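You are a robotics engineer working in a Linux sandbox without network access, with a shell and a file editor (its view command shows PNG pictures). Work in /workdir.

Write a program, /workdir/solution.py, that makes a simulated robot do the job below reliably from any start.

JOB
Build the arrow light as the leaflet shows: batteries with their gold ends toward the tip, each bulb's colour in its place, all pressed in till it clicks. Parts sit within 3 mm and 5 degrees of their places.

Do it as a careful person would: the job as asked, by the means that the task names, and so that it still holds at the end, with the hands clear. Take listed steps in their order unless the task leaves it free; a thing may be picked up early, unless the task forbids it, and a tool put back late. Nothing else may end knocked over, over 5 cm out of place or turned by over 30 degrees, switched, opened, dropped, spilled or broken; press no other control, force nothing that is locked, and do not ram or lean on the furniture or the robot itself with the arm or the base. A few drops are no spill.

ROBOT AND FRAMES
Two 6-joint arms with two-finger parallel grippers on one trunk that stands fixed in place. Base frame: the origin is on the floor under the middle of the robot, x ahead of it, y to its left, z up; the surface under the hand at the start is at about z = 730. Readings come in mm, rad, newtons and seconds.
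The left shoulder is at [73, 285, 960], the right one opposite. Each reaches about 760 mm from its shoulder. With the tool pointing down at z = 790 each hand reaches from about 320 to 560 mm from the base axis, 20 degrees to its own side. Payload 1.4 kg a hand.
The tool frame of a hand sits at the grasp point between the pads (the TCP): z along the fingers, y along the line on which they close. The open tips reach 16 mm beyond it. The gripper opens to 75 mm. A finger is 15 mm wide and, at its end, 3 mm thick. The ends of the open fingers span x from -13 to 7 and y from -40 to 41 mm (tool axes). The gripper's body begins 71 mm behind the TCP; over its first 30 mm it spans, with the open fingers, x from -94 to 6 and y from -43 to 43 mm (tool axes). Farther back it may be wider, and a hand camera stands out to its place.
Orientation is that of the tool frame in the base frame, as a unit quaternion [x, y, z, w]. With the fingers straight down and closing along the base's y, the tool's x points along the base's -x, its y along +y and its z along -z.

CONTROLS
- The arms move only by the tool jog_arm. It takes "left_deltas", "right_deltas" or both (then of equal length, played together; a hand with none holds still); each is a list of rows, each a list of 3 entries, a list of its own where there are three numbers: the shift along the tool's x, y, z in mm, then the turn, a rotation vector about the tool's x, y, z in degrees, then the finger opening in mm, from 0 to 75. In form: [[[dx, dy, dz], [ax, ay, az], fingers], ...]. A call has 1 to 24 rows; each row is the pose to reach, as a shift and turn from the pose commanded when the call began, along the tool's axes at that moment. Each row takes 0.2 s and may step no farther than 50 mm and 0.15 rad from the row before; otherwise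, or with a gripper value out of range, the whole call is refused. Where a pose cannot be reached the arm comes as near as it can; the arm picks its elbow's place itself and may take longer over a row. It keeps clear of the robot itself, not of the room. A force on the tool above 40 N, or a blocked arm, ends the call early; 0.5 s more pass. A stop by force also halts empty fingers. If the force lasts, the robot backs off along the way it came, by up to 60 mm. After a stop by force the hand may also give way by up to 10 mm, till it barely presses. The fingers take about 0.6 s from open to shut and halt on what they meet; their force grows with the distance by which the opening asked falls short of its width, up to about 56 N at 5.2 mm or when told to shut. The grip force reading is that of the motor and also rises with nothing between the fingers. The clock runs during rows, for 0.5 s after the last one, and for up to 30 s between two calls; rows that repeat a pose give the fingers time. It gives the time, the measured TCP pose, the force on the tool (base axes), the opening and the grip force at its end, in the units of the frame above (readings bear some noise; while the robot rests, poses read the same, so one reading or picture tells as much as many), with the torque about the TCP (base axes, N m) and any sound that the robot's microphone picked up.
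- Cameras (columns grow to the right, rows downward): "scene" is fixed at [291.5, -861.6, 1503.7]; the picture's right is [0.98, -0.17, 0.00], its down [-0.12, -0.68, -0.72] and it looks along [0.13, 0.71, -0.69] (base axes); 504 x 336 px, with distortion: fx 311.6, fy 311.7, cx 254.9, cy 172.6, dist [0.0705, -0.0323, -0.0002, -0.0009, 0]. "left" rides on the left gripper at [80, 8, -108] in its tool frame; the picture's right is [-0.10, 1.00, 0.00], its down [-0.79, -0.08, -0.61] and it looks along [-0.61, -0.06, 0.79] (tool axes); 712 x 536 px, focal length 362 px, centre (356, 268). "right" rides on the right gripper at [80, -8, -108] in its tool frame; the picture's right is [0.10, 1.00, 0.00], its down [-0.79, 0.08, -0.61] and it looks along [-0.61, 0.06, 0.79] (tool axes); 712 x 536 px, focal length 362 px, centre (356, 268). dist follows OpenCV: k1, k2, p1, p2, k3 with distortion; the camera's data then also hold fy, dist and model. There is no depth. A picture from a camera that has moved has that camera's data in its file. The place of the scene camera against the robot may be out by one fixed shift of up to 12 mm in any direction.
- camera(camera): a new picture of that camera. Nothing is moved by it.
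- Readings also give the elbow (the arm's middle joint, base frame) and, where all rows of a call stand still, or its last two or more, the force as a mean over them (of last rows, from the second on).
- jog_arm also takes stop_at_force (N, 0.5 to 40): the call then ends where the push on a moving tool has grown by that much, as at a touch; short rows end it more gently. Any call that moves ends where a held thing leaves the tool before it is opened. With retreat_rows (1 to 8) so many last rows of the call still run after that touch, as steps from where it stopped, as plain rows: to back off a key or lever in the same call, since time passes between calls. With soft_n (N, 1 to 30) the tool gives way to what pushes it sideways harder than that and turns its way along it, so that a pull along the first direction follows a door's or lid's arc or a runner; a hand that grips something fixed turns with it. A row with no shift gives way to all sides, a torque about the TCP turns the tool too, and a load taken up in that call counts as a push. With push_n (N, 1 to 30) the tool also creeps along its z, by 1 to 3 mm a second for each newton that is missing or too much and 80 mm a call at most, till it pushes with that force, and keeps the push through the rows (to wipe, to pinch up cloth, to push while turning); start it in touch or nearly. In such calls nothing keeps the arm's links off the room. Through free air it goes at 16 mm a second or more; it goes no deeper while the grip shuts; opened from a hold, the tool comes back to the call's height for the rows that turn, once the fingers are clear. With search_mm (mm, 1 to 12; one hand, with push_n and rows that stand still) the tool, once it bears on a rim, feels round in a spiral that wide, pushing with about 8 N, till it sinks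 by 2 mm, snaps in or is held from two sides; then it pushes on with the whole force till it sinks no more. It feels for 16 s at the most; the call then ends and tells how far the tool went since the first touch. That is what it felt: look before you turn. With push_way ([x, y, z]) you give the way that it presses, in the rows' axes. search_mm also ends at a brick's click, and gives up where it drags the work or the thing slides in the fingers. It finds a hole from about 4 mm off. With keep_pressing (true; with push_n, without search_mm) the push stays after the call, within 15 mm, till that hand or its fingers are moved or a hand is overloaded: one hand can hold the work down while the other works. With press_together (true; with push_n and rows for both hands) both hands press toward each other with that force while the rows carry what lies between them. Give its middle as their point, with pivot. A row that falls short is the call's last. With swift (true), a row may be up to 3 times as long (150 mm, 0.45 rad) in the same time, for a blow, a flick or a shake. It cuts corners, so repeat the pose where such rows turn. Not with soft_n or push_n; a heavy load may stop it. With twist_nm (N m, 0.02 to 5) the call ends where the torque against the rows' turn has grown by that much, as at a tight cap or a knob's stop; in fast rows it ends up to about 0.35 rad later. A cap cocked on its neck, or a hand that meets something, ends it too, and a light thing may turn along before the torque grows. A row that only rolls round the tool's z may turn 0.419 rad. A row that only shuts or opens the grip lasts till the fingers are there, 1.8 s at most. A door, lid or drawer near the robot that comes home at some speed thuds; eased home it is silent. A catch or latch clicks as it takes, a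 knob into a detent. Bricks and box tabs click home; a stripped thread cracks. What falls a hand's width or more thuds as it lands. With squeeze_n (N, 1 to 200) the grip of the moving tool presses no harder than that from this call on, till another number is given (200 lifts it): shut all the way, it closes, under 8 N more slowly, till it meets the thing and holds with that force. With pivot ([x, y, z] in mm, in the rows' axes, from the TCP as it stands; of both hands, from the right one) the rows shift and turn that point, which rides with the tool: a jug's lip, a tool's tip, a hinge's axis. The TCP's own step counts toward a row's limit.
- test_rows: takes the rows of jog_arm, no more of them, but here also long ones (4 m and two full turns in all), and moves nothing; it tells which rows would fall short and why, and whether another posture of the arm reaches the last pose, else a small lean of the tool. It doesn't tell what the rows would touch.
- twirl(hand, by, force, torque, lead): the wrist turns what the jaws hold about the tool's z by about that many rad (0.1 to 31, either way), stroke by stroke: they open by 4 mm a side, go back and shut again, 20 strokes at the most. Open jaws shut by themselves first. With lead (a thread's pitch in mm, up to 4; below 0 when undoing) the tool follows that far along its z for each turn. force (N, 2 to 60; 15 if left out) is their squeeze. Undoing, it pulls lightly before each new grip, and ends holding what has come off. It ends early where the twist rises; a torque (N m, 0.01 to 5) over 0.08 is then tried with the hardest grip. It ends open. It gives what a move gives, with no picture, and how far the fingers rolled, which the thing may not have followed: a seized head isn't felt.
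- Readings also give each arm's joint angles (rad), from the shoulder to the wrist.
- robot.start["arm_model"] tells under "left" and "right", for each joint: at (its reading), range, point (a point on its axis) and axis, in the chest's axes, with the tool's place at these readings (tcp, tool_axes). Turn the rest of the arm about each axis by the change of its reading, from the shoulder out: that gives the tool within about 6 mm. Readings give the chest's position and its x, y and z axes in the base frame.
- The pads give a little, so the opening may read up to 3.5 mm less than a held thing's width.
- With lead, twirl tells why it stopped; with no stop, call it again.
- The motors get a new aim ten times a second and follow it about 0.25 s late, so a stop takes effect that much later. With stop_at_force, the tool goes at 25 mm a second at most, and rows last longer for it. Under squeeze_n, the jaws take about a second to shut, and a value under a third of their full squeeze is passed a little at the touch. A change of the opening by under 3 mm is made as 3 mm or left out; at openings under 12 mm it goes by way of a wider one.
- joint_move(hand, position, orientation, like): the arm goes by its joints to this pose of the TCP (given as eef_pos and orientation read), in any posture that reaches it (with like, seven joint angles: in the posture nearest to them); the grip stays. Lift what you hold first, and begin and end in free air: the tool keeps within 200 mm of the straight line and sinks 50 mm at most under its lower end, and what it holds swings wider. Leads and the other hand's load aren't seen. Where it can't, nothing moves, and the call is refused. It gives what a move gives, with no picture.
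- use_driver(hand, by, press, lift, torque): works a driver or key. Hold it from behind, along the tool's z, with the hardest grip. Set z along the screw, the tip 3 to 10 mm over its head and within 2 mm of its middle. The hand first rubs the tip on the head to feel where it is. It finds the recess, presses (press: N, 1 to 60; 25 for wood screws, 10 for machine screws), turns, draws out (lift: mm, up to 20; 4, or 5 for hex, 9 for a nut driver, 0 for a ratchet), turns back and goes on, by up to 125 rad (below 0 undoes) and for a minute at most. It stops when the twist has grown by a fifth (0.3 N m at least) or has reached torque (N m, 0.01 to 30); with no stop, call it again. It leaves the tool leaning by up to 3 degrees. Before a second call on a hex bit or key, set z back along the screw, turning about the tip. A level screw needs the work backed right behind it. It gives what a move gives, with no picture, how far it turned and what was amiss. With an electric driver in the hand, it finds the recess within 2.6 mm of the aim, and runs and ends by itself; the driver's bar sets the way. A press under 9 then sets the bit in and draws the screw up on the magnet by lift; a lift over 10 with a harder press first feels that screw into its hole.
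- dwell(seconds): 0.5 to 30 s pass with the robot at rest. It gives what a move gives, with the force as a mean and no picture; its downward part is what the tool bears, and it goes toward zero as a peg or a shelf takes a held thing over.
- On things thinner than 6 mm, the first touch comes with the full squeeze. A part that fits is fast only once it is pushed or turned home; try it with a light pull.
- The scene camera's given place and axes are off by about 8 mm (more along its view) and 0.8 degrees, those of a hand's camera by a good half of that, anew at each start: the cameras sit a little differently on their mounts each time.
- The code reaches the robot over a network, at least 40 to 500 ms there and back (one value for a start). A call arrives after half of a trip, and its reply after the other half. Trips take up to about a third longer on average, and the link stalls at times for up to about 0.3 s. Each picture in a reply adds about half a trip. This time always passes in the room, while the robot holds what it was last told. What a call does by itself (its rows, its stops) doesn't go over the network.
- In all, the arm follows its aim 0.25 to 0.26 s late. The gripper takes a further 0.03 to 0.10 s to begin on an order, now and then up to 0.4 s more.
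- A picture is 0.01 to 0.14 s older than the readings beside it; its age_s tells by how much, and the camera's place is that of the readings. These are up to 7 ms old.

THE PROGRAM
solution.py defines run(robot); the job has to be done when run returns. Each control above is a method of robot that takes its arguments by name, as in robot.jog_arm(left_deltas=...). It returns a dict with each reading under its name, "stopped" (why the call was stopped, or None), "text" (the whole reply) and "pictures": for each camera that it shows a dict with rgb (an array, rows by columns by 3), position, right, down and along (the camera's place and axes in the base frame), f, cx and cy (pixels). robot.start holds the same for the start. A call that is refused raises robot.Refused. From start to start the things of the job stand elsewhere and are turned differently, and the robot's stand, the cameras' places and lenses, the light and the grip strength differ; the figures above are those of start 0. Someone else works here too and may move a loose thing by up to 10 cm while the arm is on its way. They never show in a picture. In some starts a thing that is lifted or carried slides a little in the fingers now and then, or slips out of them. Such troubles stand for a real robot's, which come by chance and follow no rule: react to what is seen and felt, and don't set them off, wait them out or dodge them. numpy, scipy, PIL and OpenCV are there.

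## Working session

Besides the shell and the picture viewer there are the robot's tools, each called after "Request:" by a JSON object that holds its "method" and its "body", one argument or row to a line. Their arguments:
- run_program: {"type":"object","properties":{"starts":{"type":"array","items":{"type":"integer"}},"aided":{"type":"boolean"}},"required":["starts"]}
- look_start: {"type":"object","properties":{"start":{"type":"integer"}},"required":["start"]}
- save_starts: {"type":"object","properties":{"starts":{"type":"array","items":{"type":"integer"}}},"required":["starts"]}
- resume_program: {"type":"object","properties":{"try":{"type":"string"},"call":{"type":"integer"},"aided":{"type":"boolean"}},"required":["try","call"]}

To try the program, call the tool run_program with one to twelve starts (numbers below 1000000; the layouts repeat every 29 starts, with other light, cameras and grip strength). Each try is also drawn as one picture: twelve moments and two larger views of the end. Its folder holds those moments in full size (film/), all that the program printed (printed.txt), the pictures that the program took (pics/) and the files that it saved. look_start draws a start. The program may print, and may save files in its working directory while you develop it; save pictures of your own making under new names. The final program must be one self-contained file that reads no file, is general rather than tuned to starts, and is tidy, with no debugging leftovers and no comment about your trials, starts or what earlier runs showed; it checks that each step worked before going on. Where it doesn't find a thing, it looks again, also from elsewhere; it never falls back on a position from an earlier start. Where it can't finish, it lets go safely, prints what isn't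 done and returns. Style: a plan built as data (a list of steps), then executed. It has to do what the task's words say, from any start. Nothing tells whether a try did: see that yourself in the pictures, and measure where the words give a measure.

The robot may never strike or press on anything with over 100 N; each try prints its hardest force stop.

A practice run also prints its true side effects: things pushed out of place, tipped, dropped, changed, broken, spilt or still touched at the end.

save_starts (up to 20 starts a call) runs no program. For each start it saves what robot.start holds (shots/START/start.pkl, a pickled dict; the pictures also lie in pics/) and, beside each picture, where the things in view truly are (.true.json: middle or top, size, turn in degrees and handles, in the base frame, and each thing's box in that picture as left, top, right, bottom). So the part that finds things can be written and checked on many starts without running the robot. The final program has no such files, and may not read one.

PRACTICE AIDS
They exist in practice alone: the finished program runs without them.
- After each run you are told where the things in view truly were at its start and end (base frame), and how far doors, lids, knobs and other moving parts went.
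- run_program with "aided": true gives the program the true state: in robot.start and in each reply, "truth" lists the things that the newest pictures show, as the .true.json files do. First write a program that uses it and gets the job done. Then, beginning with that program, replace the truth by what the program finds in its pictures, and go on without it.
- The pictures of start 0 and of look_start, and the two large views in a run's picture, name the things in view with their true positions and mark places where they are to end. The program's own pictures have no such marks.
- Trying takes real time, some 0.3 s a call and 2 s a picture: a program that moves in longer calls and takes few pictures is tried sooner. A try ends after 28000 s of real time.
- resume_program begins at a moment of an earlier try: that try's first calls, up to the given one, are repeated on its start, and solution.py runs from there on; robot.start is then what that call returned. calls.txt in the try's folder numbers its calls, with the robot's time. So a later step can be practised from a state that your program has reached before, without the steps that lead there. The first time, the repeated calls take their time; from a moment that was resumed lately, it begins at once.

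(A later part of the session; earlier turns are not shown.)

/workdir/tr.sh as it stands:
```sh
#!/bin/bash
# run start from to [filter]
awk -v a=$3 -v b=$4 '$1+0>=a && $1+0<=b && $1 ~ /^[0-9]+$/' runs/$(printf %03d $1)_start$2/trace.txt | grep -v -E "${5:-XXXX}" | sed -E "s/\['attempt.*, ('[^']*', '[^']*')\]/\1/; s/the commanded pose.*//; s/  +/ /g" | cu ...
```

Request:
{"method": "run_program", "body": {
  "starts": [31,43,53,54,55,56,57,38,39,34,45,51],
  "aided": true
}}

```text
start 31: the program ran to its end; ended at 1750 s after 949 calls; force stops 0; side effects: none; picture: runs/036_start31/film.png
truly, at the start (base frame, mm): arrow light case middle [477.0, 39.0, 754.0], turned -86.0 degrees; teal arrow face middle [495.0, 372.0, 760.0], turned -83.0 degrees; white party plaque middle [540.0, -380.0, 746.0], turned -90.0 degrees; black switch knob middle [392.0, 488.0, 749.0], turned -83.0 degrees; blue and gold battery middle [569.0, -220.0, 746.0], turned 84.0 degrees; blue and gold battery middle [550.0, -157.0, 746.0], turned 3.0 degrees; red push-in bulb middle [496.0, -540.0, 741.0], turned -158.0 degrees; yellow push-in bulb middle [475.0, -140.0, 743.0], turned 59.0 degrees; blue push-in bulb middle [391.0, -143.0, 741.0], turned -18.0 degrees; red push-in bulb middle [638.0, -222.0, 744.0], turned -60.0 degrees; yellow push-in bulb middle [603.0, -324.0, 750.0], turned 130.0 degrees; blue push-in bulb middle [384.0, -262.0, 743.0], turned -128.0 degrees; red push-in bulb middle [457.0, -456.0, 741.0], turned -121.0 degrees; yellow push-in bulb middle [631.0, -112.0, 741.0], turned -73.0 degrees; blue push-in bulb middle [430.0, -350.0, 762.0], turned -90.0 degrees; bulb board middle [510.0, -295.0, 741.0], turned -90.0 degrees
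truly, at the end (base frame, mm): arrow light case middle [371.0, -4.0, 754.0], turned -35.0 degrees; teal arrow face middle [370.0, -4.0, 773.0], turned -36.0 degrees; white party plaque middle [318.0, 33.0, 775.0], turned -36.0 degrees; black switch knob middle [414.0, -34.0, 778.0], turned 177.0 degrees; red push-in bulb middle [378.0, 31.0, 781.0], turned 20.0 degrees; yellow push-in bulb middle [457.0, -65.0, 781.0], turned -108.0 degrees; blue push-in bulb middle [442.0, 10.0, 781.0], turned 162.0 degrees; red push-in bulb middle [259.0, 36.0, 781.0], turned -170.0 degrees; yellow push-in bulb middle [338.0, 60.0, 781.0], turned -125.0 degrees; blue push-in bulb middle [297.0, 89.0, 781.0], turned 180.0 degrees; red push-in bulb middle [381.0, -75.0, 781.0], turned -159.0 degrees; yellow push-in bulb middle [299.0, 7.0, 781.0], turned 52.0 degrees; blue push-in bulb middle [340.0, -22.0, 781.0], turned -99.0 degrees; yellow birthday t-shirt middle [300.0, 619.0, 758.0], its own corners (two of the hem, then the upper outer ends) [[237.0, 637.0, 732.0], [266.0, 550.0, 732.0], [296.0, 523.0, 731.0], [256.0, 701.0, 731.0]], the middle of its top edge [400.0, 598.0, 732.0], 20% lying open; arrow face board middle [495.0, 375.0, 740.0], turned -83.0 degrees; bulb board middle [510.0, -295.0, 741.0], turned -90.0 degrees
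battery at the tail: the battery cannot go in as it is held
battery at the tail: the battery at the tail does not click
blue bulb on the wing: the blue cannot go in as it is held
clicked 13 clock 1750.3 cpu 145

start 43: the program ran to its end; ended at 1443 s after 831 calls; force stops 0; side effects: none; picture: runs/036_start43/film.png
truly, at the start (base frame, mm): arrow light case middle [547.0, 41.0, 754.0], turned -88.0 degrees; teal arrow face middle [560.0, 352.0, 760.0], turned -90.0 degrees; white party plaque middle [641.0, -329.0, 746.0], turned 178.0 degrees; black switch knob middle [472.0, 480.0, 749.0], turned -90.0 degrees; blue and gold battery middle [554.0, -469.0, 737.0], turned -39.0 degrees; blue and gold battery middle [634.0, -258.0, 746.0], turned 142.0 degrees; red push-in bulb middle [438.0, -447.0, 741.0], turned -113.0 degrees; yellow push-in bulb middle [521.0, -155.0, 750.0], turned -47.0 degrees; blue push-in bulb middle [554.0, -375.0, 752.0], turned 167.0 degrees; red push-in bulb middle [701.0, -353.0, 741.0], turned -24.0 degrees; yellow push-in bulb middle [722.0, -217.0, 743.0], turned 174.0 degrees; blue push-in bulb middle [448.0, -269.0, 750.0], turned 154.0 degrees; red push-in bulb middle [418.0, -99.0, 741.0], turned -30.0 degrees; yellow push-in bulb middle [643.0, -450.0, 743.0], turned -30.0 degrees; blue push-in bulb middle [480.0, -350.0, 762.0], turned -90.0 degrees; bulb board middle [560.0, -295.0, 741.0], turned -90.0 degrees
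truly, at the end (base frame, mm): arrow light case middle [362.0, 41.0, 754.0], turned -36.0 degrees; teal arrow face middle [363.0, 41.0, 773.0], turned -36.0 degrees; white party plaque middle [311.0, 79.0, 775.0], turned -37.0 degrees; black switch knob middle [405.0, 10.0, 778.0], turned -160.0 degrees; red push-in bulb middle [372.0, -30.0, 781.0], turned -85.0 degrees; yellow push-in bulb middle [330.0, 106.0, 781.0], turned -95.0 degrees; blue push-in bulb middle [433.0, 54.0, 781.0], turned 103.0 degrees; red push-in bulb middle [370.0, 76.0, 781.0], turned 107.0 degrees; yellow push-in bulb middle [448.0, -21.0, 781.0], turned -72.0 degrees; blue push-in bulb middle [331.0, 23.0, 781.0], turned -85.0 degrees; red push-in bulb middle [250.0, 82.0, 781.0], turned 76.0 degrees; yellow push-in bulb middle [291.0, 52.0, 781.0], turned -144.0 degrees; yellow birthday t-shirt middle [350.0, 619.0, 758.0], its own corners (two of the hem, then the upper outer ends) [[287.0, 637.0, 732.0], [316.0, 550.0, 732.0], [346.0, 523.0, 731.0], [306.0, 701.0, 731.0]], the middle of its top edge [450.0, 598.0, 732.0], 20% lying open; arrow face board middle [561.0, 355.0, 740.0], turned -90.0 degrees; bulb board middle [560.0, -295.0, 741.0], turned -90.0 degrees
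yellow bulb at the tip: the fingers did not get down round the yellow
clicked 13 clock 1442.9 cpu 118

start 53: the program ran to its end; ended at 1753 s after 966 calls; force stops 1, the hardest at 40 N; side effects: none; picture: runs/036_start53/film.png
truly, at the start (base frame, mm): arrow light case middle [463.0, -56.0, 754.0], turned 162.0 degrees; teal arrow face middle [474.0, 265.0, 760.0], turned -89.0 degrees; white party plaque middle [564.0, -455.0, 746.0], turned 86.0 degrees; blue and gold battery middle [670.0, -426.0, 737.0], turned 49.0 degrees; blue and gold battery middle [389.0, -321.0, 737.0], turned -92.0 degrees; red push-in bulb middle [606.0, -576.0, 741.0], turned 5.0 degrees; yellow push-in bulb middle [386.0, -554.0, 741.0], turned 147.0 degrees; blue push-in bulb middle [544.0, -221.0, 741.0], turned 29.0 degrees; red push-in bulb middle [482.0, -368.0, 762.0], turned -90.0 degrees; yellow push-in bulb middle [301.0, -387.0, 741.0], turned 114.0 degrees; blue push-in bulb middle [466.0, -281.0, 750.0], turned -138.0 degrees; red push-in bulb middle [509.0, -523.0, 750.0], turned 102.0 degrees; yellow push-in bulb middle [569.0, -374.0, 750.0], turned 133.0 degrees; blue push-in bulb middle [590.0, -324.0, 750.0], turned -179.0 degrees; bulb board middle [510.0, -395.0, 741.0], turned -90.0 degrees; arrow face board middle [474.0, 267.0, 740.0], turned -89.0 degrees
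truly, at the end (base frame, mm): arrow light case middle [414.0, -83.0, 754.0], turned 120.0 degrees; teal arrow face middle [414.0, -83.0, 773.0], turned 119.0 degrees; white party plaque middle [446.0, -139.0, 775.0], turned 120.0 degrees; black switch knob middle [388.0, -38.0, 778.0], turned -101.0 degrees; red push-in bulb middle [393.0, -112.0, 781.0], turned -132.0 degrees; yellow push-in bulb middle [362.0, 8.0, 781.0], turned -170.0 degrees; blue push-in bulb middle [450.0, -79.0, 781.0], turned 164.0 degrees; red push-in bulb middle [435.0, -14.0, 781.0], turned 34.0 degrees; yellow push-in bulb middle [418.0, -155.0, 781.0], turned -27.0 degrees; red push-in bulb middle [500.0, -166.0, 781.0], turned 134.0 degrees; yellow push-in bulb middle [475.0, -123.0, 781.0], turned 80.0 degrees; blue push-in bulb middle [443.0, -199.0, 781.0], turned -130.0 degrees; yellow birthday t-shirt middle [300.0, 519.0, 758.0], its own corners (two of the hem, then the upper outer ends) [[237.0, 537.0, 732.0], [266.0, 450.0, 732.0], [296.0, 423.0, 731.0], [256.0, 601.0, 731.0]], the middle of its top edge [400.0, 498.0, 732.0], 20% lying open; bulb board middle [510.0, -394.0, 741.0], turned -90.0 degrees; arrow face board middle [474.0, 267.0, 740.0], turned -89.0 degrees
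battery in the middle: the battery is not where it was
plaque: the plaque cannot go in as it is held
clicked 13 clock 1753.2 cpu 170

start 54: the program ran to its end; ended at 1372 s after 782 calls; force stops 0; side effects: none; picture: runs/036_start54/film.png
truly, at the start (base frame, mm): arrow light case middle [452.0, -113.0, 754.0], turned -8.0 degrees; teal arrow face middle [495.0, 189.0, 760.0], turned -86.0 degrees; white party plaque middle [540.0, -530.0, 746.0], turned -90.0 degrees; black switch knob middle [398.0, 309.0, 749.0], turned -86.0 degrees; blue and gold battery middle [479.0, -495.0, 746.0], turned -30.0 degrees; blue and gold battery middle [540.0, -420.0, 750.0], turned -90.0 degrees; red push-in bulb middle [441.0, -599.0, 743.0], turned -125.0 degrees; yellow push-in bulb middle [463.0, -315.0, 750.0], turned -102.0 degrees; blue push-in bulb middle [321.0, -507.0, 741.0], turned -1.0 degrees; red push-in bulb middle [482.0, -418.0, 762.0], turned -90.0 degrees; yellow push-in bulb middle [580.0, -401.0, 750.0], turned 104.0 degrees; blue push-in bulb middle [389.0, -333.0, 743.0], turned -123.0 degrees; red push-in bulb middle [651.0, -396.0, 741.0], turned -37.0 degrees; yellow push-in bulb middle [585.0, -515.0, 750.0], turned 66.0 degrees; blue push-in bulb middle [578.0, -572.0, 752.0], turned 144.0 degrees; arrow face board middle [495.0, 191.0, 740.0], turned -86.0 degrees
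truly, at the end (base frame, mm): arrow light case middle [375.0, -57.0, 754.0], turned -48.0 degrees; teal arrow face middle [375.0, -58.0, 773.0], turned -48.0 degrees; white party plaque middle [332.0, -10.0, 775.0], turned -48.0 degrees; black switch knob middle [410.0, -96.0, 778.0], turned -119.0 degrees; yellow push-in bulb middle [445.0, -136.0, 781.0], turned -151.0 degrees; red push-in bulb middle [274.0, 6.0, 781.0], turned 65.0 degrees; yellow birthday t-shirt middle [300.0, 469.0, 758.0], its own corners (two of the hem, then the upper outer ends) [[237.0, 487.0, 732.0], [266.0, 400.0, 732.0], [296.0, 373.0, 731.0], [256.0, 551.0, 731.0]], the middle of its top edge [400.0, 448.0, 732.0], 20% lying open; bulb board middle [509.0, -445.0, 741.0], turned -90.0 degrees; arrow face board middle [495.0, 191.0, 740.0], turned -85.0 degrees
clicked 13 clock 1371.5 cpu 106

start 55: the program ran to its end; ended at 400 s after 177 calls; force stops 0; side effects: none; picture: runs/036_start55/film.png
truly, at the start (base frame, mm): arrow light case middle [511.0, 41.0, 754.0], turned -89.0 degrees; teal arrow face middle [498.0, 355.0, 760.0], turned -93.0 degrees; white party plaque middle [601.0, -392.0, 746.0], turned 60.0 degrees; black switch knob middle [418.0, 487.0, 749.0], turned -93.0 degrees; blue and gold battery middle [469.0, -485.0, 737.0], turned 146.0 degrees; blue and gold battery middle [571.0, -155.0, 746.0], turned -177.0 degrees; red push-in bulb middle [365.0, -408.0, 741.0], turned 138.0 degrees; yellow push-in bulb middle [449.0, -121.0, 741.0], turned 28.0 degrees; blue push-in bulb middle [482.0, -378.0, 762.0], turned -90.0 degrees; red push-in bulb middle [482.0, -268.0, 762.0], turned -90.0 degrees; yellow push-in bulb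 middle [353.0, -244.0, 741.0], turned 132.0 degrees; blue push-in bulb middle [605.0, -223.0, 750.0], turned -66.0 degrees; red push-in bulb middle [595.0, -280.0, 750.0], turned -64.0 degrees; yellow push-in bulb middle [382.0, -324.0, 743.0], turned -129.0 degrees; blue push-in bulb middle [501.0, -167.0, 750.0], turned -167.0 degrees; arrow face board middle [499.0, 357.0, 740.0], turned -93.0 degrees
truly, at the end (base frame, mm): arrow light case middle [372.0, 19.0, 754.0], turned -36.0 degrees; teal arrow face middle [498.0, 355.0, 760.0], turned -93.0 degrees; white party plaque middle [601.0, -392.0, 746.0], turned 60.0 degrees; black switch knob middle [418.0, 487.0, 749.0], turned -93.0 degrees; blue and gold battery middle [469.0, -485.0, 737.0], turned 146.0 degrees; blue and gold battery middle [288.0, 66.0, 750.0], turned -129.0 degrees; red push-in bulb middle [365.0, -408.0, 741.0], turned 138.0 degrees; yellow push-in bulb middle [449.0, -121.0, 741.0], turned 28.0 degrees; blue push-in bulb middle [482.0, -378.0, 762.0], turned -90.0 degrees; red push-in bulb middle [482.0, -268.0, 762.0], turned -90.0 degrees; yellow push-in bulb middle [353.0, -244.0, 741.0], turned 132.0 degrees; blue push-in bulb middle [605.0, -223.0, 750.0], turned -66.0 degrees; red push-in bulb middle [595.0, -280.0, 750.0], turned -64.0 degrees; yellow push-in bulb middle [382.0, -324.0, 743.0], turned -129.0 degrees; blue push-in bulb middle [501.0, -167.0, 750.0], turned -167.0 degrees; yellow birthday t-shirt middle [300.0, 619.0, 758.0], its own corners (two of the hem, then the upper outer ends) [[237.0, 637.0, 732.0], [266.0, 550.0, 732.0], [296.0, 523.0, 731.0], [256.0, 701.0, 731.0]], the middle of its top edge [400.0, 598.0, 732.0], 20% lying open
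battery at the tail: stopped in row 7 (right hand): the held thing left the tool; the commanded pose is now the measured one
battery at the tail: no way to take the battery
battery at the tail: no way to take the battery
battery at the tail: no way to take the battery
battery at the tail: no way to take the battery
battery at the tail: no way to take the battery
battery at the tail: development limit
GAVE UP battery at the tail
clicked 0 clock 399.9 cpu 84

start 56: the program ran to its end; ended at 377 s after 184 calls; force stops 0; side effects: none; picture: runs/036_start56/film.png
truly, at the start (base frame, mm): arrow light case middle [414.0, 63.0, 754.0], turned 8.0 degrees; teal arrow face middle [516.0, 354.0, 760.0], turned -92.0 degrees; white party plaque middle [540.0, -380.0, 746.0], turned -90.0 degrees; black switch knob middle [431.0, 484.0, 749.0], turned -92.0 degrees; blue and gold battery middle [381.0, -286.0, 737.0], turned 89.0 degrees; blue and gold battery middle [617.0, -286.0, 746.0], turned -27.0 degrees; red push-in bulb middle [497.0, -470.0, 741.0], turned -56.0 degrees; yellow push-in bulb middle [559.0, -238.0, 750.0], turned -72.0 degrees; blue push-in bulb middle [482.0, -378.0, 762.0], turned -90.0 degrees; red push-in bulb middle [605.0, -182.0, 750.0], turned -109.0 degrees; yellow push-in bulb middle [430.0, -295.0, 762.0], turned -90.0 degrees; blue push-in bulb middle [421.0, -456.0, 741.0], turned -139.0 degrees; red push-in bulb middle [499.0, -162.0, 750.0], turned -109.0 degrees; yellow push-in bulb middle [598.0, -412.0, 750.0], turned 120.0 degrees; blue push-in bulb middle [591.0, -327.0, 750.0], turned 47.0 degrees; arrow face board middle [516.0, 357.0, 740.0], turned -92.0 degrees
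truly, at the end (base frame, mm): arrow light case middle [355.0, -57.0, 754.0], turned 48.0 degrees; teal arrow face middle [516.0, 354.0, 760.0], turned -92.0 degrees; white party plaque middle [540.0, -380.0, 746.0], turned -90.0 degrees; black switch knob middle [431.0, 484.0, 749.0], turned -92.0 degrees; blue and gold battery middle [292.0, -126.0, 751.0], turned 49.0 degrees; blue and gold battery middle [331.0, -83.0, 751.0], turned 48.0 degrees; red push-in bulb middle [497.0, -470.0, 741.0], turned -56.0 degrees; yellow push-in bulb middle [559.0, -238.0, 750.0], turned -72.0 degrees; blue push-in bulb middle [482.0, -378.0, 762.0], turned -90.0 degrees; red push-in bulb middle [605.0, -182.0, 750.0], turned -109.0 degrees; yellow push-in bulb middle [430.0, -295.0, 762.0], turned -90.0 degrees; blue push-in bulb middle [421.0, -456.0, 741.0], turned -139.0 degrees; red push-in bulb middle [499.0, -162.0, 750.0], turned -109.0 degrees; yellow push-in bulb middle [598.0, -412.0, 750.0], turned 121.0 degrees; blue push-in bulb middle [591.0, -327.0, 750.0], turned 47.0 degrees; yellow birthday t-shirt middle [300.0, 619.0, 758.0], its own corners (two of the hem, then the upper outer ends) [[237.0, 637.0, 732.0], [266.0, 550.0, 732.0], [296.0, 523.0, 731.0], [256.0, 701.0, 731.0]], the middle of its top edge [400.0, 598.0, 732.0], 20% lying open
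face: no way to take the face
face: no way to take the face
face: no way to take the face
face: no way to take the face
face: no way to take the face
face: no way to take the face
face: development limit
GAVE UP face
clicked 2 clock 376.7 cpu 55

start 57: the program ran to its end; ended at 1411 s after 835 calls; force stops 0; side effects: none; picture: runs/036_start57/film.png
truly, at the start (base frame, mm): arrow light case middle [500.0, 30.0, 754.0], turned -90.0 degrees; teal arrow face middle [491.0, 353.0, 760.0], turned -83.0 degrees; white party plaque middle [604.0, -364.0, 746.0], turned 81.0 degrees; black switch knob middle [388.0, 469.0, 749.0], turned -83.0 degrees; blue and gold battery middle [542.0, -326.0, 746.0], turned -1.0 degrees; blue and gold battery middle [540.0, -270.0, 750.0], turned -90.0 degrees; red push-in bulb middle [550.0, -383.0, 750.0], turned 7.0 degrees; yellow push-in bulb middle [428.0, -122.0, 741.0], turned 53.0 degrees; blue push-in bulb middle [497.0, -442.0, 750.0], turned -111.0 degrees; red push-in bulb middle [653.0, -282.0, 741.0], turned 4.0 degrees; yellow push-in bulb middle [430.0, -295.0, 762.0], turned -90.0 degrees; blue push-in bulb middle [474.0, -124.0, 741.0], turned 51.0 degrees; red push-in bulb middle [372.0, -231.0, 741.0], turned 110.0 degrees; yellow push-in bulb middle [482.0, -323.0, 762.0], turned -90.0 degrees; blue push-in bulb middle [585.0, -224.0, 750.0], turned -102.0 degrees; bulb board middle [510.0, -295.0, 741.0], turned -90.0 degrees
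truly, at the end (base frame, mm): arrow light case middle [364.0, 24.0, 754.0], turned -48.0 degrees; teal arrow face middle [364.0, 23.0, 773.0], turned -48.0 degrees; white party plaque middle [321.0, 71.0, 775.0], turned -48.0 degrees; black switch knob middle [399.0, -15.0, 778.0], turned 172.0 degrees; red push-in bulb middle [379.0, 56.0, 781.0], turned -147.0 degrees; yellow push-in bulb middle [435.0, -55.0, 781.0], turned 119.0 degrees; blue push-in bulb middle [436.0, 22.0, 781.0], turned 146.0 degrees; red push-in bulb middle [359.0, -48.0, 781.0], turned 73.0 degrees; yellow push-in bulb middle [296.0, 49.0, 781.0], turned -108.0 degrees; blue push-in bulb middle [312.0, 131.0, 781.0], turned -160.0 degrees; red push-in bulb middle [263.0, 87.0, 781.0], turned -78.0 degrees; yellow push-in bulb middle [345.0, 94.0, 781.0], turned -118.0 degrees; blue push-in bulb middle [330.0, 12.0, 781.0], turned -162.0 degrees; yellow birthday t-shirt middle [300.0, 619.0, 758.0], its own corners (two of the hem, then the upper outer ends) [[237.0, 637.0, 732.0], [266.0, 550.0, 732.0], [296.0, 523.0, 731.0], [256.0, 701.0, 731.0]], the middle of its top edge [400.0, 598.0, 732.0], 20% lying open; arrow face board middle [490.0, 356.0, 740.0], turned -83.0 degrees; bulb board middle [510.0, -295.0, 741.0], turned -90.0 degrees
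blue bulb at the neck: out of reach
blue bulb at the neck: out of reach
clicked 13 clock 1410.8 cpu 121

start 38: the program ran to its end; ended at 1507 s after 859 calls; force stops 1, the hardest at 40 N; side effects: none; picture: runs/036_start38/film.png
truly, at the start (base frame, mm): arrow light case middle [474.0, -51.0, 754.0], turned -1.0 degrees; teal arrow face middle [484.0, 296.0, 760.0], turned -100.0 degrees; white party plaque middle [540.0, -430.0, 746.0], turned -90.0 degrees; black switch knob middle [420.0, 437.0, 749.0], turned -100.0 degrees; blue and gold battery middle [507.0, -195.0, 745.0], turned -91.0 degrees; blue and gold battery middle [596.0, -437.0, 746.0], turned 150.0 degrees; red push-in bulb middle [430.0, -455.0, 762.0], turned -90.0 degrees; yellow push-in bulb middle [534.0, -163.0, 743.0], turned 54.0 degrees; blue push-in bulb middle [364.0, -194.0, 741.0], turned -169.0 degrees; red push-in bulb middle [635.0, -374.0, 741.0], turned -59.0 degrees; yellow push-in bulb middle [576.0, -519.0, 741.0], turned -150.0 degrees; blue push-in bulb middle [585.0, -252.0, 750.0], turned 42.0 degrees; red push-in bulb middle [397.0, -378.0, 750.0], turned 108.0 degrees; yellow push-in bulb middle [589.0, -301.0, 750.0], turned 145.0 degrees; blue push-in bulb middle [490.0, -501.0, 743.0], turned -37.0 degrees; arrow face board middle [485.0, 299.0, 740.0], turned -100.0 degrees
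truly, at the end (base frame, mm): arrow light case middle [372.0, -4.0, 754.0], turned -36.0 degrees; teal arrow face middle [373.0, -4.0, 773.0], turned -37.0 degrees; white party plaque middle [321.0, 34.0, 775.0], turned -37.0 degrees; black switch knob middle [415.0, -35.0, 778.0], turned 138.0 degrees; yellow push-in bulb middle [301.0, 7.0, 781.0], turned 78.0 degrees; blue push-in bulb middle [443.0, 9.0, 781.0], turned -76.0 degrees; red push-in bulb middle [380.0, 31.0, 781.0], turned -80.0 degrees; blue push-in bulb middle [341.0, -22.0, 781.0], turned -152.0 degrees; red push-in bulb middle [260.0, 37.0, 781.0], turned 136.0 degrees; yellow push-in bulb middle [340.0, 61.0, 781.0], turned -126.0 degrees; yellow birthday t-shirt middle [300.0, 569.0, 758.0], its own corners (two of the hem, then the upper outer ends) [[237.0, 587.0, 732.0], [266.0, 500.0, 732.0], [296.0, 473.0, 731.0], [256.0, 651.0, 731.0]], the middle of its top edge [400.0, 548.0, 732.0], 20% lying open; bulb board middle [510.0, -345.0, 741.0], turned -90.0 degrees; arrow face board middle [484.0, 298.0, 740.0], turned -100.0 degrees
plaque: the plaque does not go in
plaque: the plaque does not go in
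clicked 13 clock 1507.3 cpu 115

start 39: the program ran to its end; ended at 1775 s after 963 calls; force stops 0; side effects: none; picture: runs/036_start39/film.png
truly, at the start (base frame, mm): arrow light case middle [556.0, -63.0, 754.0], turned -91.0 degrees; teal arrow face middle [533.0, 246.0, 760.0], turned -90.0 degrees; white party plaque middle [652.0, -395.0, 746.0], turned -109.0 degrees; black switch knob middle [523.0, 419.0, 740.0], turned 88.0 degrees; blue and gold battery middle [563.0, -404.0, 746.0], turned -179.0 degrees; blue and gold battery middle [433.0, -493.0, 737.0], turned 72.0 degrees; red push-in bulb middle [565.0, -472.0, 750.0], turned -127.0 degrees; yellow push-in bulb middle [553.0, -526.0, 750.0], turned 176.0 degrees; blue push-in bulb middle [639.0, -501.0, 750.0], turned -110.0 degrees; red push-in bulb middle [532.0, -368.0, 762.0], turned -90.0 degrees; yellow push-in bulb middle [419.0, -248.0, 741.0], turned 179.0 degrees; blue push-in bulb middle [480.0, -340.0, 762.0], turned -90.0 degrees; red push-in bulb middle [515.0, -272.0, 750.0], turned 19.0 degrees; yellow push-in bulb middle [633.0, -577.0, 741.0], turned -62.0 degrees; blue push-in bulb middle [648.0, -250.0, 750.0], turned -10.0 degrees; bulb board middle [560.0, -395.0, 741.0], turned -90.0 degrees
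truly, at the end (base frame, mm): arrow light case middle [371.0, 23.0, 754.0], turned -48.0 degrees; teal arrow face middle [371.0, 22.0, 773.0], turned -48.0 degrees; white party plaque middle [328.0, 70.0, 775.0], turned -48.0 degrees; black switch knob middle [406.0, -16.0, 778.0], turned 42.0 degrees; red push-in bulb middle [271.0, 86.0, 781.0], turned -124.0 degrees; yellow push-in bulb middle [353.0, 93.0, 781.0], turned -167.0 degrees; blue push-in bulb middle [337.0, 12.0, 781.0], turned 154.0 degrees; red push-in bulb middle [386.0, 56.0, 781.0], turned 23.0 degrees; yellow push-in bulb middle [304.0, 49.0, 781.0], turned -77.0 degrees; blue push-in bulb middle [320.0, 130.0, 781.0], turned -119.0 degrees; red push-in bulb middle [365.0, -49.0, 781.0], turned -59.0 degrees; yellow push-in bulb middle [441.0, -56.0, 781.0], turned -64.0 degrees; blue push-in bulb middle [443.0, 20.0, 781.0], turned 5.0 degrees; yellow birthday t-shirt middle [350.0, 519.0, 758.0], its own corners (two of the hem, then the upper outer ends) [[287.0, 537.0, 732.0], [316.0, 450.0, 732.0], [346.0, 423.0, 731.0], [306.0, 601.0, 731.0]], the middle of its top edge [450.0, 498.0, 732.0], 20% lying open; bulb board middle [563.0, -395.0, 741.0], turned -89.0 degrees; arrow face board middle [533.0, 249.0, 740.0], turned -90.0 degrees
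battery at the tail: the battery cannot go in as it is held
battery at the tail: the battery cannot go in as it is held
clicked 13 clock 1774.6 cpu 138

start 34: the program ran to its end; ended at 1604 s after 806 calls; force stops 0; side effects: none; picture: runs/036_start34/film.png
truly, at the start (base frame, mm): arrow light case middle [445.0, 3.0, 754.0], turned 171.0 degrees; teal arrow face middle [526.0, 302.0, 760.0], turned -95.0 degrees; white party plaque middle [494.0, -450.0, 746.0], turned 28.0 degrees; black switch knob middle [449.0, 436.0, 749.0], turned -95.0 degrees; blue and gold battery middle [570.0, -186.0, 737.0], turned 168.0 degrees; blue and gold battery middle [540.0, -320.0, 750.0], turned -90.0 degrees; red push-in bulb middle [605.0, -291.0, 750.0], turned -102.0 degrees; yellow push-in bulb middle [375.0, -246.0, 743.0], turned 151.0 degrees; blue push-in bulb middle [363.0, -472.0, 741.0], turned 180.0 degrees; red push-in bulb middle [609.0, -453.0, 750.0], turned 146.0 degrees; yellow push-in bulb middle [389.0, -349.0, 743.0], turned -110.0 degrees; blue push-in bulb middle [474.0, -207.0, 750.0], turned 127.0 degrees; red push-in bulb middle [482.0, -263.0, 762.0], turned -90.0 degrees; yellow push-in bulb middle [657.0, -228.0, 741.0], turned 20.0 degrees; blue push-in bulb middle [579.0, -351.0, 750.0], turned 132.0 degrees; arrow face board middle [526.0, 304.0, 740.0], turned -95.0 degrees
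truly, at the end (base frame, mm): arrow light case middle [385.0, -20.0, 754.0], turned 108.0 degrees; teal arrow face middle [386.0, -21.0, 773.0], turned 108.0 degrees; white party plaque middle [406.0, -82.0, 775.0], turned 108.0 degrees; black switch knob middle [369.0, 29.0, 778.0], turned -100.0 degrees; red push-in bulb middle [452.0, -119.0, 781.0], turned -143.0 degrees; yellow push-in bulb middle [437.0, -72.0, 781.0], turned 132.0 degrees; blue push-in bulb middle [321.0, 11.0, 781.0], turned 95.0 degrees; red push-in bulb middle [358.0, -44.0, 781.0], turned -159.0 degrees; yellow push-in bulb middle [353.0, 80.0, 781.0], turned -145.0 degrees; blue push-in bulb middle [389.0, -140.0, 781.0], turned -148.0 degrees; red push-in bulb middle [419.0, 43.0, 781.0], turned 11.0 degrees; yellow push-in bulb middle [374.0, -92.0, 781.0], turned -73.0 degrees; blue push-in bulb middle [421.0, -24.0, 781.0], turned -158.0 degrees; yellow birthday t-shirt middle [300.0, 569.0, 758.0], its own corners (two of the hem, then the upper outer ends) [[237.0, 587.0, 732.0], [266.0, 500.0, 732.0], [296.0, 473.0, 731.0], [256.0, 651.0, 731.0]], the middle of its top edge [400.0, 548.0, 732.0], 20% lying open; bulb board middle [510.0, -345.0, 741.0], turned -90.0 degrees; arrow face board middle [526.0, 304.0, 740.0], turned -95.0 degrees
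clicked 13 clock 1603.5 cpu 109

start 45: the program ran to its end; ended at 1610 s after 877 calls; force stops 0; side effects: none; picture: runs/036_start45/film.png
truly, at the start (base frame, mm): arrow light case middle [450.0, -10.0, 754.0], turned -4.0 degrees; teal arrow face middle [469.0, 283.0, 760.0], turned -101.0 degrees; white party plaque middle [540.0, -430.0, 746.0], turned -90.0 degrees; black switch knob middle [407.0, 425.0, 749.0], turned -101.0 degrees; blue and gold battery middle [631.0, -334.0, 743.0], turned -175.0 degrees; blue and gold battery middle [402.0, -343.0, 746.0], turned 38.0 degrees; red push-in bulb middle [501.0, -229.0, 750.0], turned -27.0 degrees; yellow push-in bulb middle [550.0, -214.0, 750.0], turned -83.0 degrees; blue push-in bulb middle [365.0, -509.0, 741.0], turned -115.0 degrees; red push-in bulb middle [485.0, -501.0, 743.0], turned 4.0 degrees; yellow push-in bulb middle [596.0, -472.0, 750.0], turned 110.0 degrees; blue push-in bulb middle [597.0, -402.0, 750.0], turned -64.0 degrees; red push-in bulb middle [603.0, -260.0, 750.0], turned 93.0 degrees; yellow push-in bulb middle [355.0, -279.0, 741.0], turned 121.0 degrees; blue push-in bulb middle [383.0, -198.0, 743.0], turned 162.0 degrees; arrow face board middle [469.0, 285.0, 740.0], turned -101.0 degrees
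truly, at the end (base frame, mm): arrow light case middle [369.0, -16.0, 754.0], turned -36.0 degrees; teal arrow face middle [368.0, -15.0, 773.0], turned -36.0 degrees; white party plaque middle [316.0, 22.0, 775.0], turned -36.0 degrees; black switch knob middle [412.0, -47.0, 778.0], turned 167.0 degrees; red push-in bulb middle [257.0, 25.0, 781.0], turned -138.0 degrees; yellow push-in bulb middle [336.0, 49.0, 781.0], turned -132.0 degrees; blue push-in bulb middle [440.0, -3.0, 781.0], turned -138.0 degrees; red push-in bulb middle [379.0, -87.0, 781.0], turned 117.0 degrees; yellow push-in bulb middle [298.0, -5.0, 781.0], turned -129.0 degrees; blue push-in bulb middle [338.0, -34.0, 781.0], turned 180.0 degrees; red push-in bulb middle [377.0, 20.0, 781.0], turned 58.0 degrees; yellow push-in bulb middle [455.0, -78.0, 781.0], turned -174.0 degrees; blue push-in bulb middle [296.0, 78.0, 781.0], turned -119.0 degrees; yellow birthday t-shirt middle [300.0, 569.0, 758.0], its own corners (two of the hem, then the upper outer ends) [[237.0, 587.0, 732.0], [266.0, 500.0, 732.0], [296.0, 473.0, 731.0], [256.0, 651.0, 731.0]], the middle of its top edge [400.0, 548.0, 732.0], 20% lying open; arrow face board middle [468.0, 285.0, 740.0], turned -101.0 degrees; bulb board middle [510.0, -345.0, 741.0], turned -90.0 degrees
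clicked 13 clock 1610.4 cpu 124

start 51: the program ran to its end; ended at 1908 s after 874 calls; force stops 0; side effects: none; picture: runs/036_start51/film.png
truly, at the start (base frame, mm): arrow light case middle [462.0, -9.0, 754.0], turned 168.0 degrees; teal arrow face middle [516.0, 314.0, 760.0], turned -91.0 degrees; white party plaque middle [540.0, -437.0, 746.0], turned -93.0 degrees; blue and gold battery middle [603.0, -478.0, 746.0], turned 15.0 degrees; blue and gold battery middle [436.0, -315.0, 746.0], turned 27.0 degrees; red push-in bulb middle [483.0, -512.0, 741.0], turned -106.0 degrees; yellow push-in bulb middle [526.0, -188.0, 743.0], turned 87.0 degrees; blue push-in bulb middle [482.0, -432.0, 762.0], turned -93.0 degrees; red push-in bulb middle [592.0, -326.0, 750.0], turned 145.0 degrees; yellow push-in bulb middle [428.0, -142.0, 741.0], turned -61.0 degrees; blue push-in bulb middle [622.0, -156.0, 741.0], turned 47.0 degrees; red push-in bulb middle [628.0, -426.0, 743.0], turned 107.0 degrees; yellow push-in bulb middle [615.0, -371.0, 750.0], turned 11.0 degrees; blue push-in bulb middle [431.0, -402.0, 762.0], turned -93.0 degrees; arrow face board middle [516.0, 316.0, 740.0], turned -91.0 degrees; bulb board middle [514.0, -351.0, 741.0], turned -93.0 degrees
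truly, at the end (base frame, mm): arrow light case middle [360.0, -61.0, 754.0], turned 48.0 degrees; teal arrow face middle [359.0, -61.0, 773.0], turned 48.0 degrees; white party plaque middle [317.0, -110.0, 775.0], turned 48.0 degrees; black switch knob middle [394.0, -22.0, 778.0], turned -135.0 degrees; red push-in bulb middle [325.0, -50.0, 781.0], turned 136.0 degrees; yellow push-in bulb middle [430.0, 18.0, 781.0], turned 148.0 degrees; yellow push-in bulb middle [292.0, -87.0, 781.0], turned -16.0 degrees; blue push-in bulb middle [375.0, -94.0, 781.0], turned 14.0 degrees; red push-in bulb middle [431.0, -59.0, 781.0], turned 160.0 degrees; yellow push-in bulb middle [342.0, -131.0, 781.0], turned 109.0 degrees; blue push-in bulb middle [354.0, 10.0, 781.0], turned 60.0 degrees; yellow birthday t-shirt middle [300.0, 569.0, 758.0], its own corners (two of the hem, then the upper outer ends) [[237.0, 587.0, 732.0], [266.0, 500.0, 732.0], [296.0, 473.0, 731.0], [256.0, 651.0, 731.0]], the middle of its top edge [400.0, 548.0, 732.0], 20% lying open; bulb board middle [514.0, -351.0, 741.0], turned -93.0 degrees; arrow face board middle [516.0, 316.0, 740.0], turned -91.0 degrees
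battery in the middle: the battery is not where it was
battery in the middle: the battery cannot go in as it is held
red bulb at the tail: out of reach
clicked 13 clock 1907.7 cpu 124
```

```bash
cd /workdir; ./tr.sh 36 55 60 140 "reach " | head -60; echo; ./tr.sh 36 56 30 165 "reach |height_over|feel|lower|miss|shows" | head -70
```

```text
 63 153 find_case 
 66 157 look l ['board', 'case'] (371.3,19.1,-36.0) err[-0.7 0.1 0. ] dyaw0.0
 66 157 ======== 1 battery at the tail cpu 38
 74 176 look r ['board'] 
 74 176 inspect battery [ 570.2 -154.7 744.6] ax[-1.0, -0.06, -0.0] flat=True s38 err[-0.8 0.3 -1.4]
 78 186 look r [] 
 78 186 close_on right battery [ 573.1 -155.8 745.2] ax[-1.0, -0.05, 0.0] flat=True s38 err[ 2.1 -0.8 -0.8] tool [ 569. -156. 757.1] lean10 roll0 yaw3 cost 6.5 hold (0, 0, 0) 
 82 193 height_over 1.0 F[0.1 0. 0.6]
 84 197 close_on width 13.0 G [-0.5 0. 12.9] z[0.98, 0.0, -0.18] x[0.18, 0.0, 0.98]
 85 197 look r [] 
 85 197 feel w13.0 [-0.5 -0.1 11.7] z[0.98, 0.0, -0.22] x[0.22, -0.0, 0.98] err[1.7 0.8 0.5]
 89 208 look r ['case'] (371.1,19.3,-36.0) err[-0.9 0.3 0. ] dyaw-0.0
 89 208 feel w13.0 [ 0.5 0. 10.9] z[0.97, -0.01, -0.23] x[0.23, -0.0, 0.97] err[0.1 0.7 0.9]
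 89 208 lower [297.1 73.2 767.7] lean13 roll0 yaw144
 90 212 height_over 6.4 F[ 0.8 -0.9 0.5]
 90 212 height_over 6.4 F[ 0.8 -0.9 0.5]
 90 212 lower h6.4 off[3.2 4.4] F[ 0.8 -0.9 0.5] search False
 91 212 look r ['case'] (371.0,19.6,-36.1) err[-1. 0.6 0. ] dyaw-0.1
 91 212 feel w13.0 [ 0.8 -0.1 9.5] z[0.98, -0.0, -0.22] x[0.22, -0.01, 0.98] err[0.4 0.4 1.5]
 91 212 miss [3.9 5.6 7.6] turn [ 0.4 0.6 -0.1]
 94 217 look r ['case'] (371.0,19.7,-36.1) err[-1. 0.7 0. ] dyaw-0.1
 94 217 feel w13.0 [ 1.5 -0.1 9. ] z[0.97, -0.0, -0.24] x[0.24, -0.01, 0.97] err[1.3 0.1 1.7]
 94 217 lower [296.1 74.3 766.1] lean14 roll1 yaw143
 95 221 height_over 7.0 F[ 0. -1.2 4.3]
 95 221 height_over 7.0 F[ 0. -1.2 4.3]
 95 221 lower h7.0 off[0.9 3.1] F[ 0. -1.2 4.3] search False
 96 221 look r ['case'] (370.8,19.8,-36.1) err[-1.2 0.8 0. ] dyaw-0.1
 96 221 feel w13.0 [ 1.3 -0.1 8.7] z[0.97, -0.0, -0.22] x[0.22, -0.02, 0.97] err[1. 0.3 1.9]
 96 221 miss [1.7 5.4 7.9] turn [ 0.6 0.8 -0. ]
 96 221 lower [294.9 69.4 765.8] lean14 roll1 yaw144
 97 225 height_over 9.5 F[1.2 0.3 5.9]
 97 225 height_over 9.5 F[1.2 0.3 5.9]
 97 225 lower h9.5 off[0.8 5.4] F[1.2 0.3 5.9] search False
 98 225 look r ['case'] (370.9,19.7,-36.1) err[-1.1 0.7 0. ] dyaw-0.1
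 98 225 feel w13.0 [ 1.4 -0. 8.6] z[0.97, 0.0, -0.22] x[0.22, -0.01, 0.97] err[1. 0.7 2. ]
 98 225 miss [-0.3 1.9 8. ] turn [ 0.6 0.8 -0.1]
 98 225 lower [295.3 68.1 765.7] lean14 roll0 yaw144
 99 229 height_over 9.1 F[-1.2 -0.5 6. ]
 99 229 height_over 9.1 F[-1.2 -0.5 6. ]
 99 229 lower h9.1 off[0.3 3.8] F[-1.2 -0.5 6. ] search False
 100 229 look r ['case'] (370.9,19.9,-36.1) err[-1.1 0.9 0. ] dyaw-0.1
 100 229 feel w13.0 [ 1.4 -0.1 8.6] z[0.98, -0.0, -0.22] x[0.22, -0.02, 0.98] err[1.1 0.8 2.6]
 100 229 miss [-0.2 -1.2 7.6] turn [0.7 1. 0.1]
 100 229 lower [295.1 69.3 765.7] lean14 roll0 yaw143
 101 233 height_over 9.2 F[ 0.4 -0.8 5.8]
 101 233 height_over 9.2 F[ 0.4 -0.8 5.8]
 101 233 lower h9.2 off[0.4 3. ] F[ 0.4 -0.8 5.8] search False
 102 233 look r ['case'] (370.9,20.0,-36.0) err[-1.1 1. 0. ] dyaw0.0
 102 233 feel w13.0 [ 1.4 -0.1 8.6] z[0.98, -0.0, -0.21] x[0.21, -0.02, 0.98] err[1. 0.9 2.7]
 102 233 miss [-0.2 -1. 7.7] turn [ 0.8 1.1 -0.2]
 102 233 lower [295.8 69.7 765.7] lean14 roll1 yaw144
 103 237 height_over 8.9 F[-0.4 -1.2 5.3]
 103 237 height_over 8.9 F[-0.4 -1.2 5.3]
 103 237 push (9,) {'search_mm': 5}
 105 255 height_over 4.2 F[-1. -0.3 2.2]
 105 255 lower h4.2 off[2.2 2.6] F[-1. -0.3 2.2] search True
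 106 255 look r ['case'] (371.1,19.9,-36.1) err[-0.9 0.9 0. ] dyaw-0.1
 106 255 feel w13.0 [ 1.1 -0.2 9. ] z[1.0, -0.01, -0.08] x[0.08, -0.02, 1.0] err[1.1 0.6 2.7]
 106 255 miss [ 1.6 -0.4 2.6] turn [ 5.4 7.5 -0.3]
 109 261 look r ['case'] (371.0,19.9,-36.1) err[-1. 0.9 0. ] dyaw-0.1

 40 79 survey {'face': '(515.8,355.1,-91.6)', 'case': '(415.0,63.3,8.4)', 'board': '(510.2,-295.1,-90.1)'}
 40 79 find_case 
 43 112 look r ['case'] (415.0,63.3,8.4) err[1. 0.3 0. ] dyaw0.4
 43 112 move_case (415.0,63.3,8.4) -> (355.0,-60.0,48.0)
 51 133 look l ['case'] (414.8,63.3,8.5) err[0.8 0.3 0. ] dyaw0.5
 51 133 close_on left case [414.8 63.3 730. ] ax[0.99, 0.15, 0.0] flat=False s0 err[0.8 0.3 0. ] dyaw0.5 tool [392.7 99.7 758. ] lean0 roll0 yaw8 cost 2.0 hold (-14.5, 39.25, 
 55 142 close_on width 31.5 G [-15.8 -39.2 29.5] z[0.0, -0.0, -1.0] x[-1.0, -0.0, -0.0]
 65 162 find_case 
 68 166 look l ['board', 'case'] (356.0,-57.2,48.0) err[ 1. -0.2 0. ] dyaw-0.0
 68 166 ======== 1 battery at the tail cpu 38
 75 179 look r ['board', 'case'] (355.5,-56.8,47.9) err[0.5 0.2 0. ] dyaw-0.1
 75 179 inspect battery [ 381.7 -285.9 736.3] ax[0.02, 1.0, 0.0] flat=True s39 err[ 0.7 0.1 -0.7]
 78 186 look r ['board'] 
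 78 186 close_on right battery [ 380.9 -285.5 736.8] ax[0.02, 1.0, 0.0] flat=True s39 err[-0.1 0.5 -0.2] tool [ 380.9 -286.6 747.9] lean-5 roll0 yaw89 cost 10.8 hold (0, 0, 0)
 82 196 close_on width 13.3 G [-2. 0. 11.9] z[-1.0, 0.0, -0.09] x[-0.09, -0.0, 1.0]
 83 196 look r ['board'] 
 86 201 look r ['case'] (355.1,-56.8,47.9) err[0.1 0.2 0. ] dyaw-0.1
 89 207 look r ['case'] (355.0,-57.0,47.9) err[-0. -0. 0.] dyaw-0.1
 92 212 press_home hard 0
 95 215 look r ['case'] (355.1,-57.1,47.9) err[ 0.1 -0.1 0. ] dyaw-0.1
 99 223 # heard: snap
 101 226 press_home clicked True
 104 229 look r ['board', 'case'] (355.2,-57.2,47.9) err[ 0.2 -0.2 0. ] dyaw-0.1
 104 229 ======== 2 battery in the middle cpu 42
 107 235 look r ['board'] 
 107 235 inspect battery [ 616.5 -286.7 747.4] ax[0.83, -0.47, 0.3] flat=False s43 err[-0.5 -0.7 1.4]
 110 242 look r [] 
 110 242 close_on right battery [ 614.3 -286.4 748.1] ax[0.88, -0.46, 0.1] flat=False s43 err[-2.7 -0.4 2.1] tool [ 608.9 -283.5 759.1] lean20 roll0 yaw-27 cost 4.2 hold (0, 0
 115 252 close_on width 12.9 G [ 0.4 -0. 16.6] z[-0.97, -0.0, 0.25] x[0.25, 0.01, 0.97]
 116 252 look r [] 
 119 259 look r ['case'] (354.8,-57.2,47.9) err[-0.2 -0.2 0. ] dyaw-0.1
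 121 263 look r ['case'] (354.7,-57.3,47.9) err[-0.3 -0.3 0. ] dyaw-0.1
 124 269 look r ['case'] (354.6,-57.0,47.9) err[-0.4 0. 0. ] dyaw-0.1
 127 275 press_home hard 0
 130 279 look r ['case'] (354.4,-57.0,47.9) err[-0.6 0. 0. ] dyaw-0.1
 134 286 # heard: snap
 136 289 press_home clicked True
 139 292 look r ['case'] (354.3,-57.3,47.9) err[-0.7 -0.3 0. ] dyaw-0.1
 139 292 ======== 3 face cpu 46
 146 307 look l [] 
 146 307 inspect face [516.6 355.2 751.7] ax[-0.03, -1.0, -0.01] flat=False s357 err[0.6 1.1 0.7] dyaw0.0
 146 307 neighbour_in_the_way face [516.6 355.2 751.7] ax[-0.03, -1.0, -0.01] flat=False s357
 146 307 FAILED no way to take the face 'new:2449', 'neighbour_in_the_way:2099'
 146 307 recover held False width 39.4
 149 313 look l ['board', 'case'] (354.9,-57.8,48.0) err[-0.1 -0.8 0. ] dyaw0.0
 152 318 look l [] 
 152 318 inspect face [516.2 356. 752.1] ax[-0.03, -1.0, -0.01] flat=False s365 err[0.2 1.9 1.1] dyaw0.4
 152 318 neighbour_in_the_way face [516.2 356. 752.1] ax[-0.03, -1.0, -0.01] flat=False s365
 152 318 FAILED no way to take the face 'new:2449', 'neighbour_in_the_way:2099'
 152 318 recover held False width 39.4
 155 324 look l ['board', 'case'] (355.0,-57.9,48.0) err[-0. -0.9 0. ] dyaw0.0
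 158 329 look l [] 
 158 329 inspect face [516.3 355.5 752. ] ax[-0.03, -1.0, -0.01] flat=False s369 err[0.3 1.4 1. ] dyaw0.3
 158 329 neighbour_in_the_way face [516.3 355.5 752. ] ax[-0.03, -1.0, -0.01] flat=False s369
 158 329 FAILED no way to take the face 'new:2449', 'neighbour_in_the_way:2099'
 158 329 recover held False width 39.4
 161 335 look l ['board', 'case'] (354.9,-57.9,48.0) err[-0.1 -0.9 0. ] dyaw0.0
 164 340 look l [] 
 164 340 inspect face [516.3 355.4 752.1] ax[-0.03, -1.0, -0.01] flat=False s364 err[0.3 1.4 1.1] dyaw0.2
 164 340 neighbour_in_the_way face [516.3 355.4 752.1] ax[-0.03, -1.0, -0.01] flat=False s364
 164 340 FAILED no way to take the face 'new:2449', 'neighbour_in_the_way:2099'
 164 340 recover held False width 39.4
```

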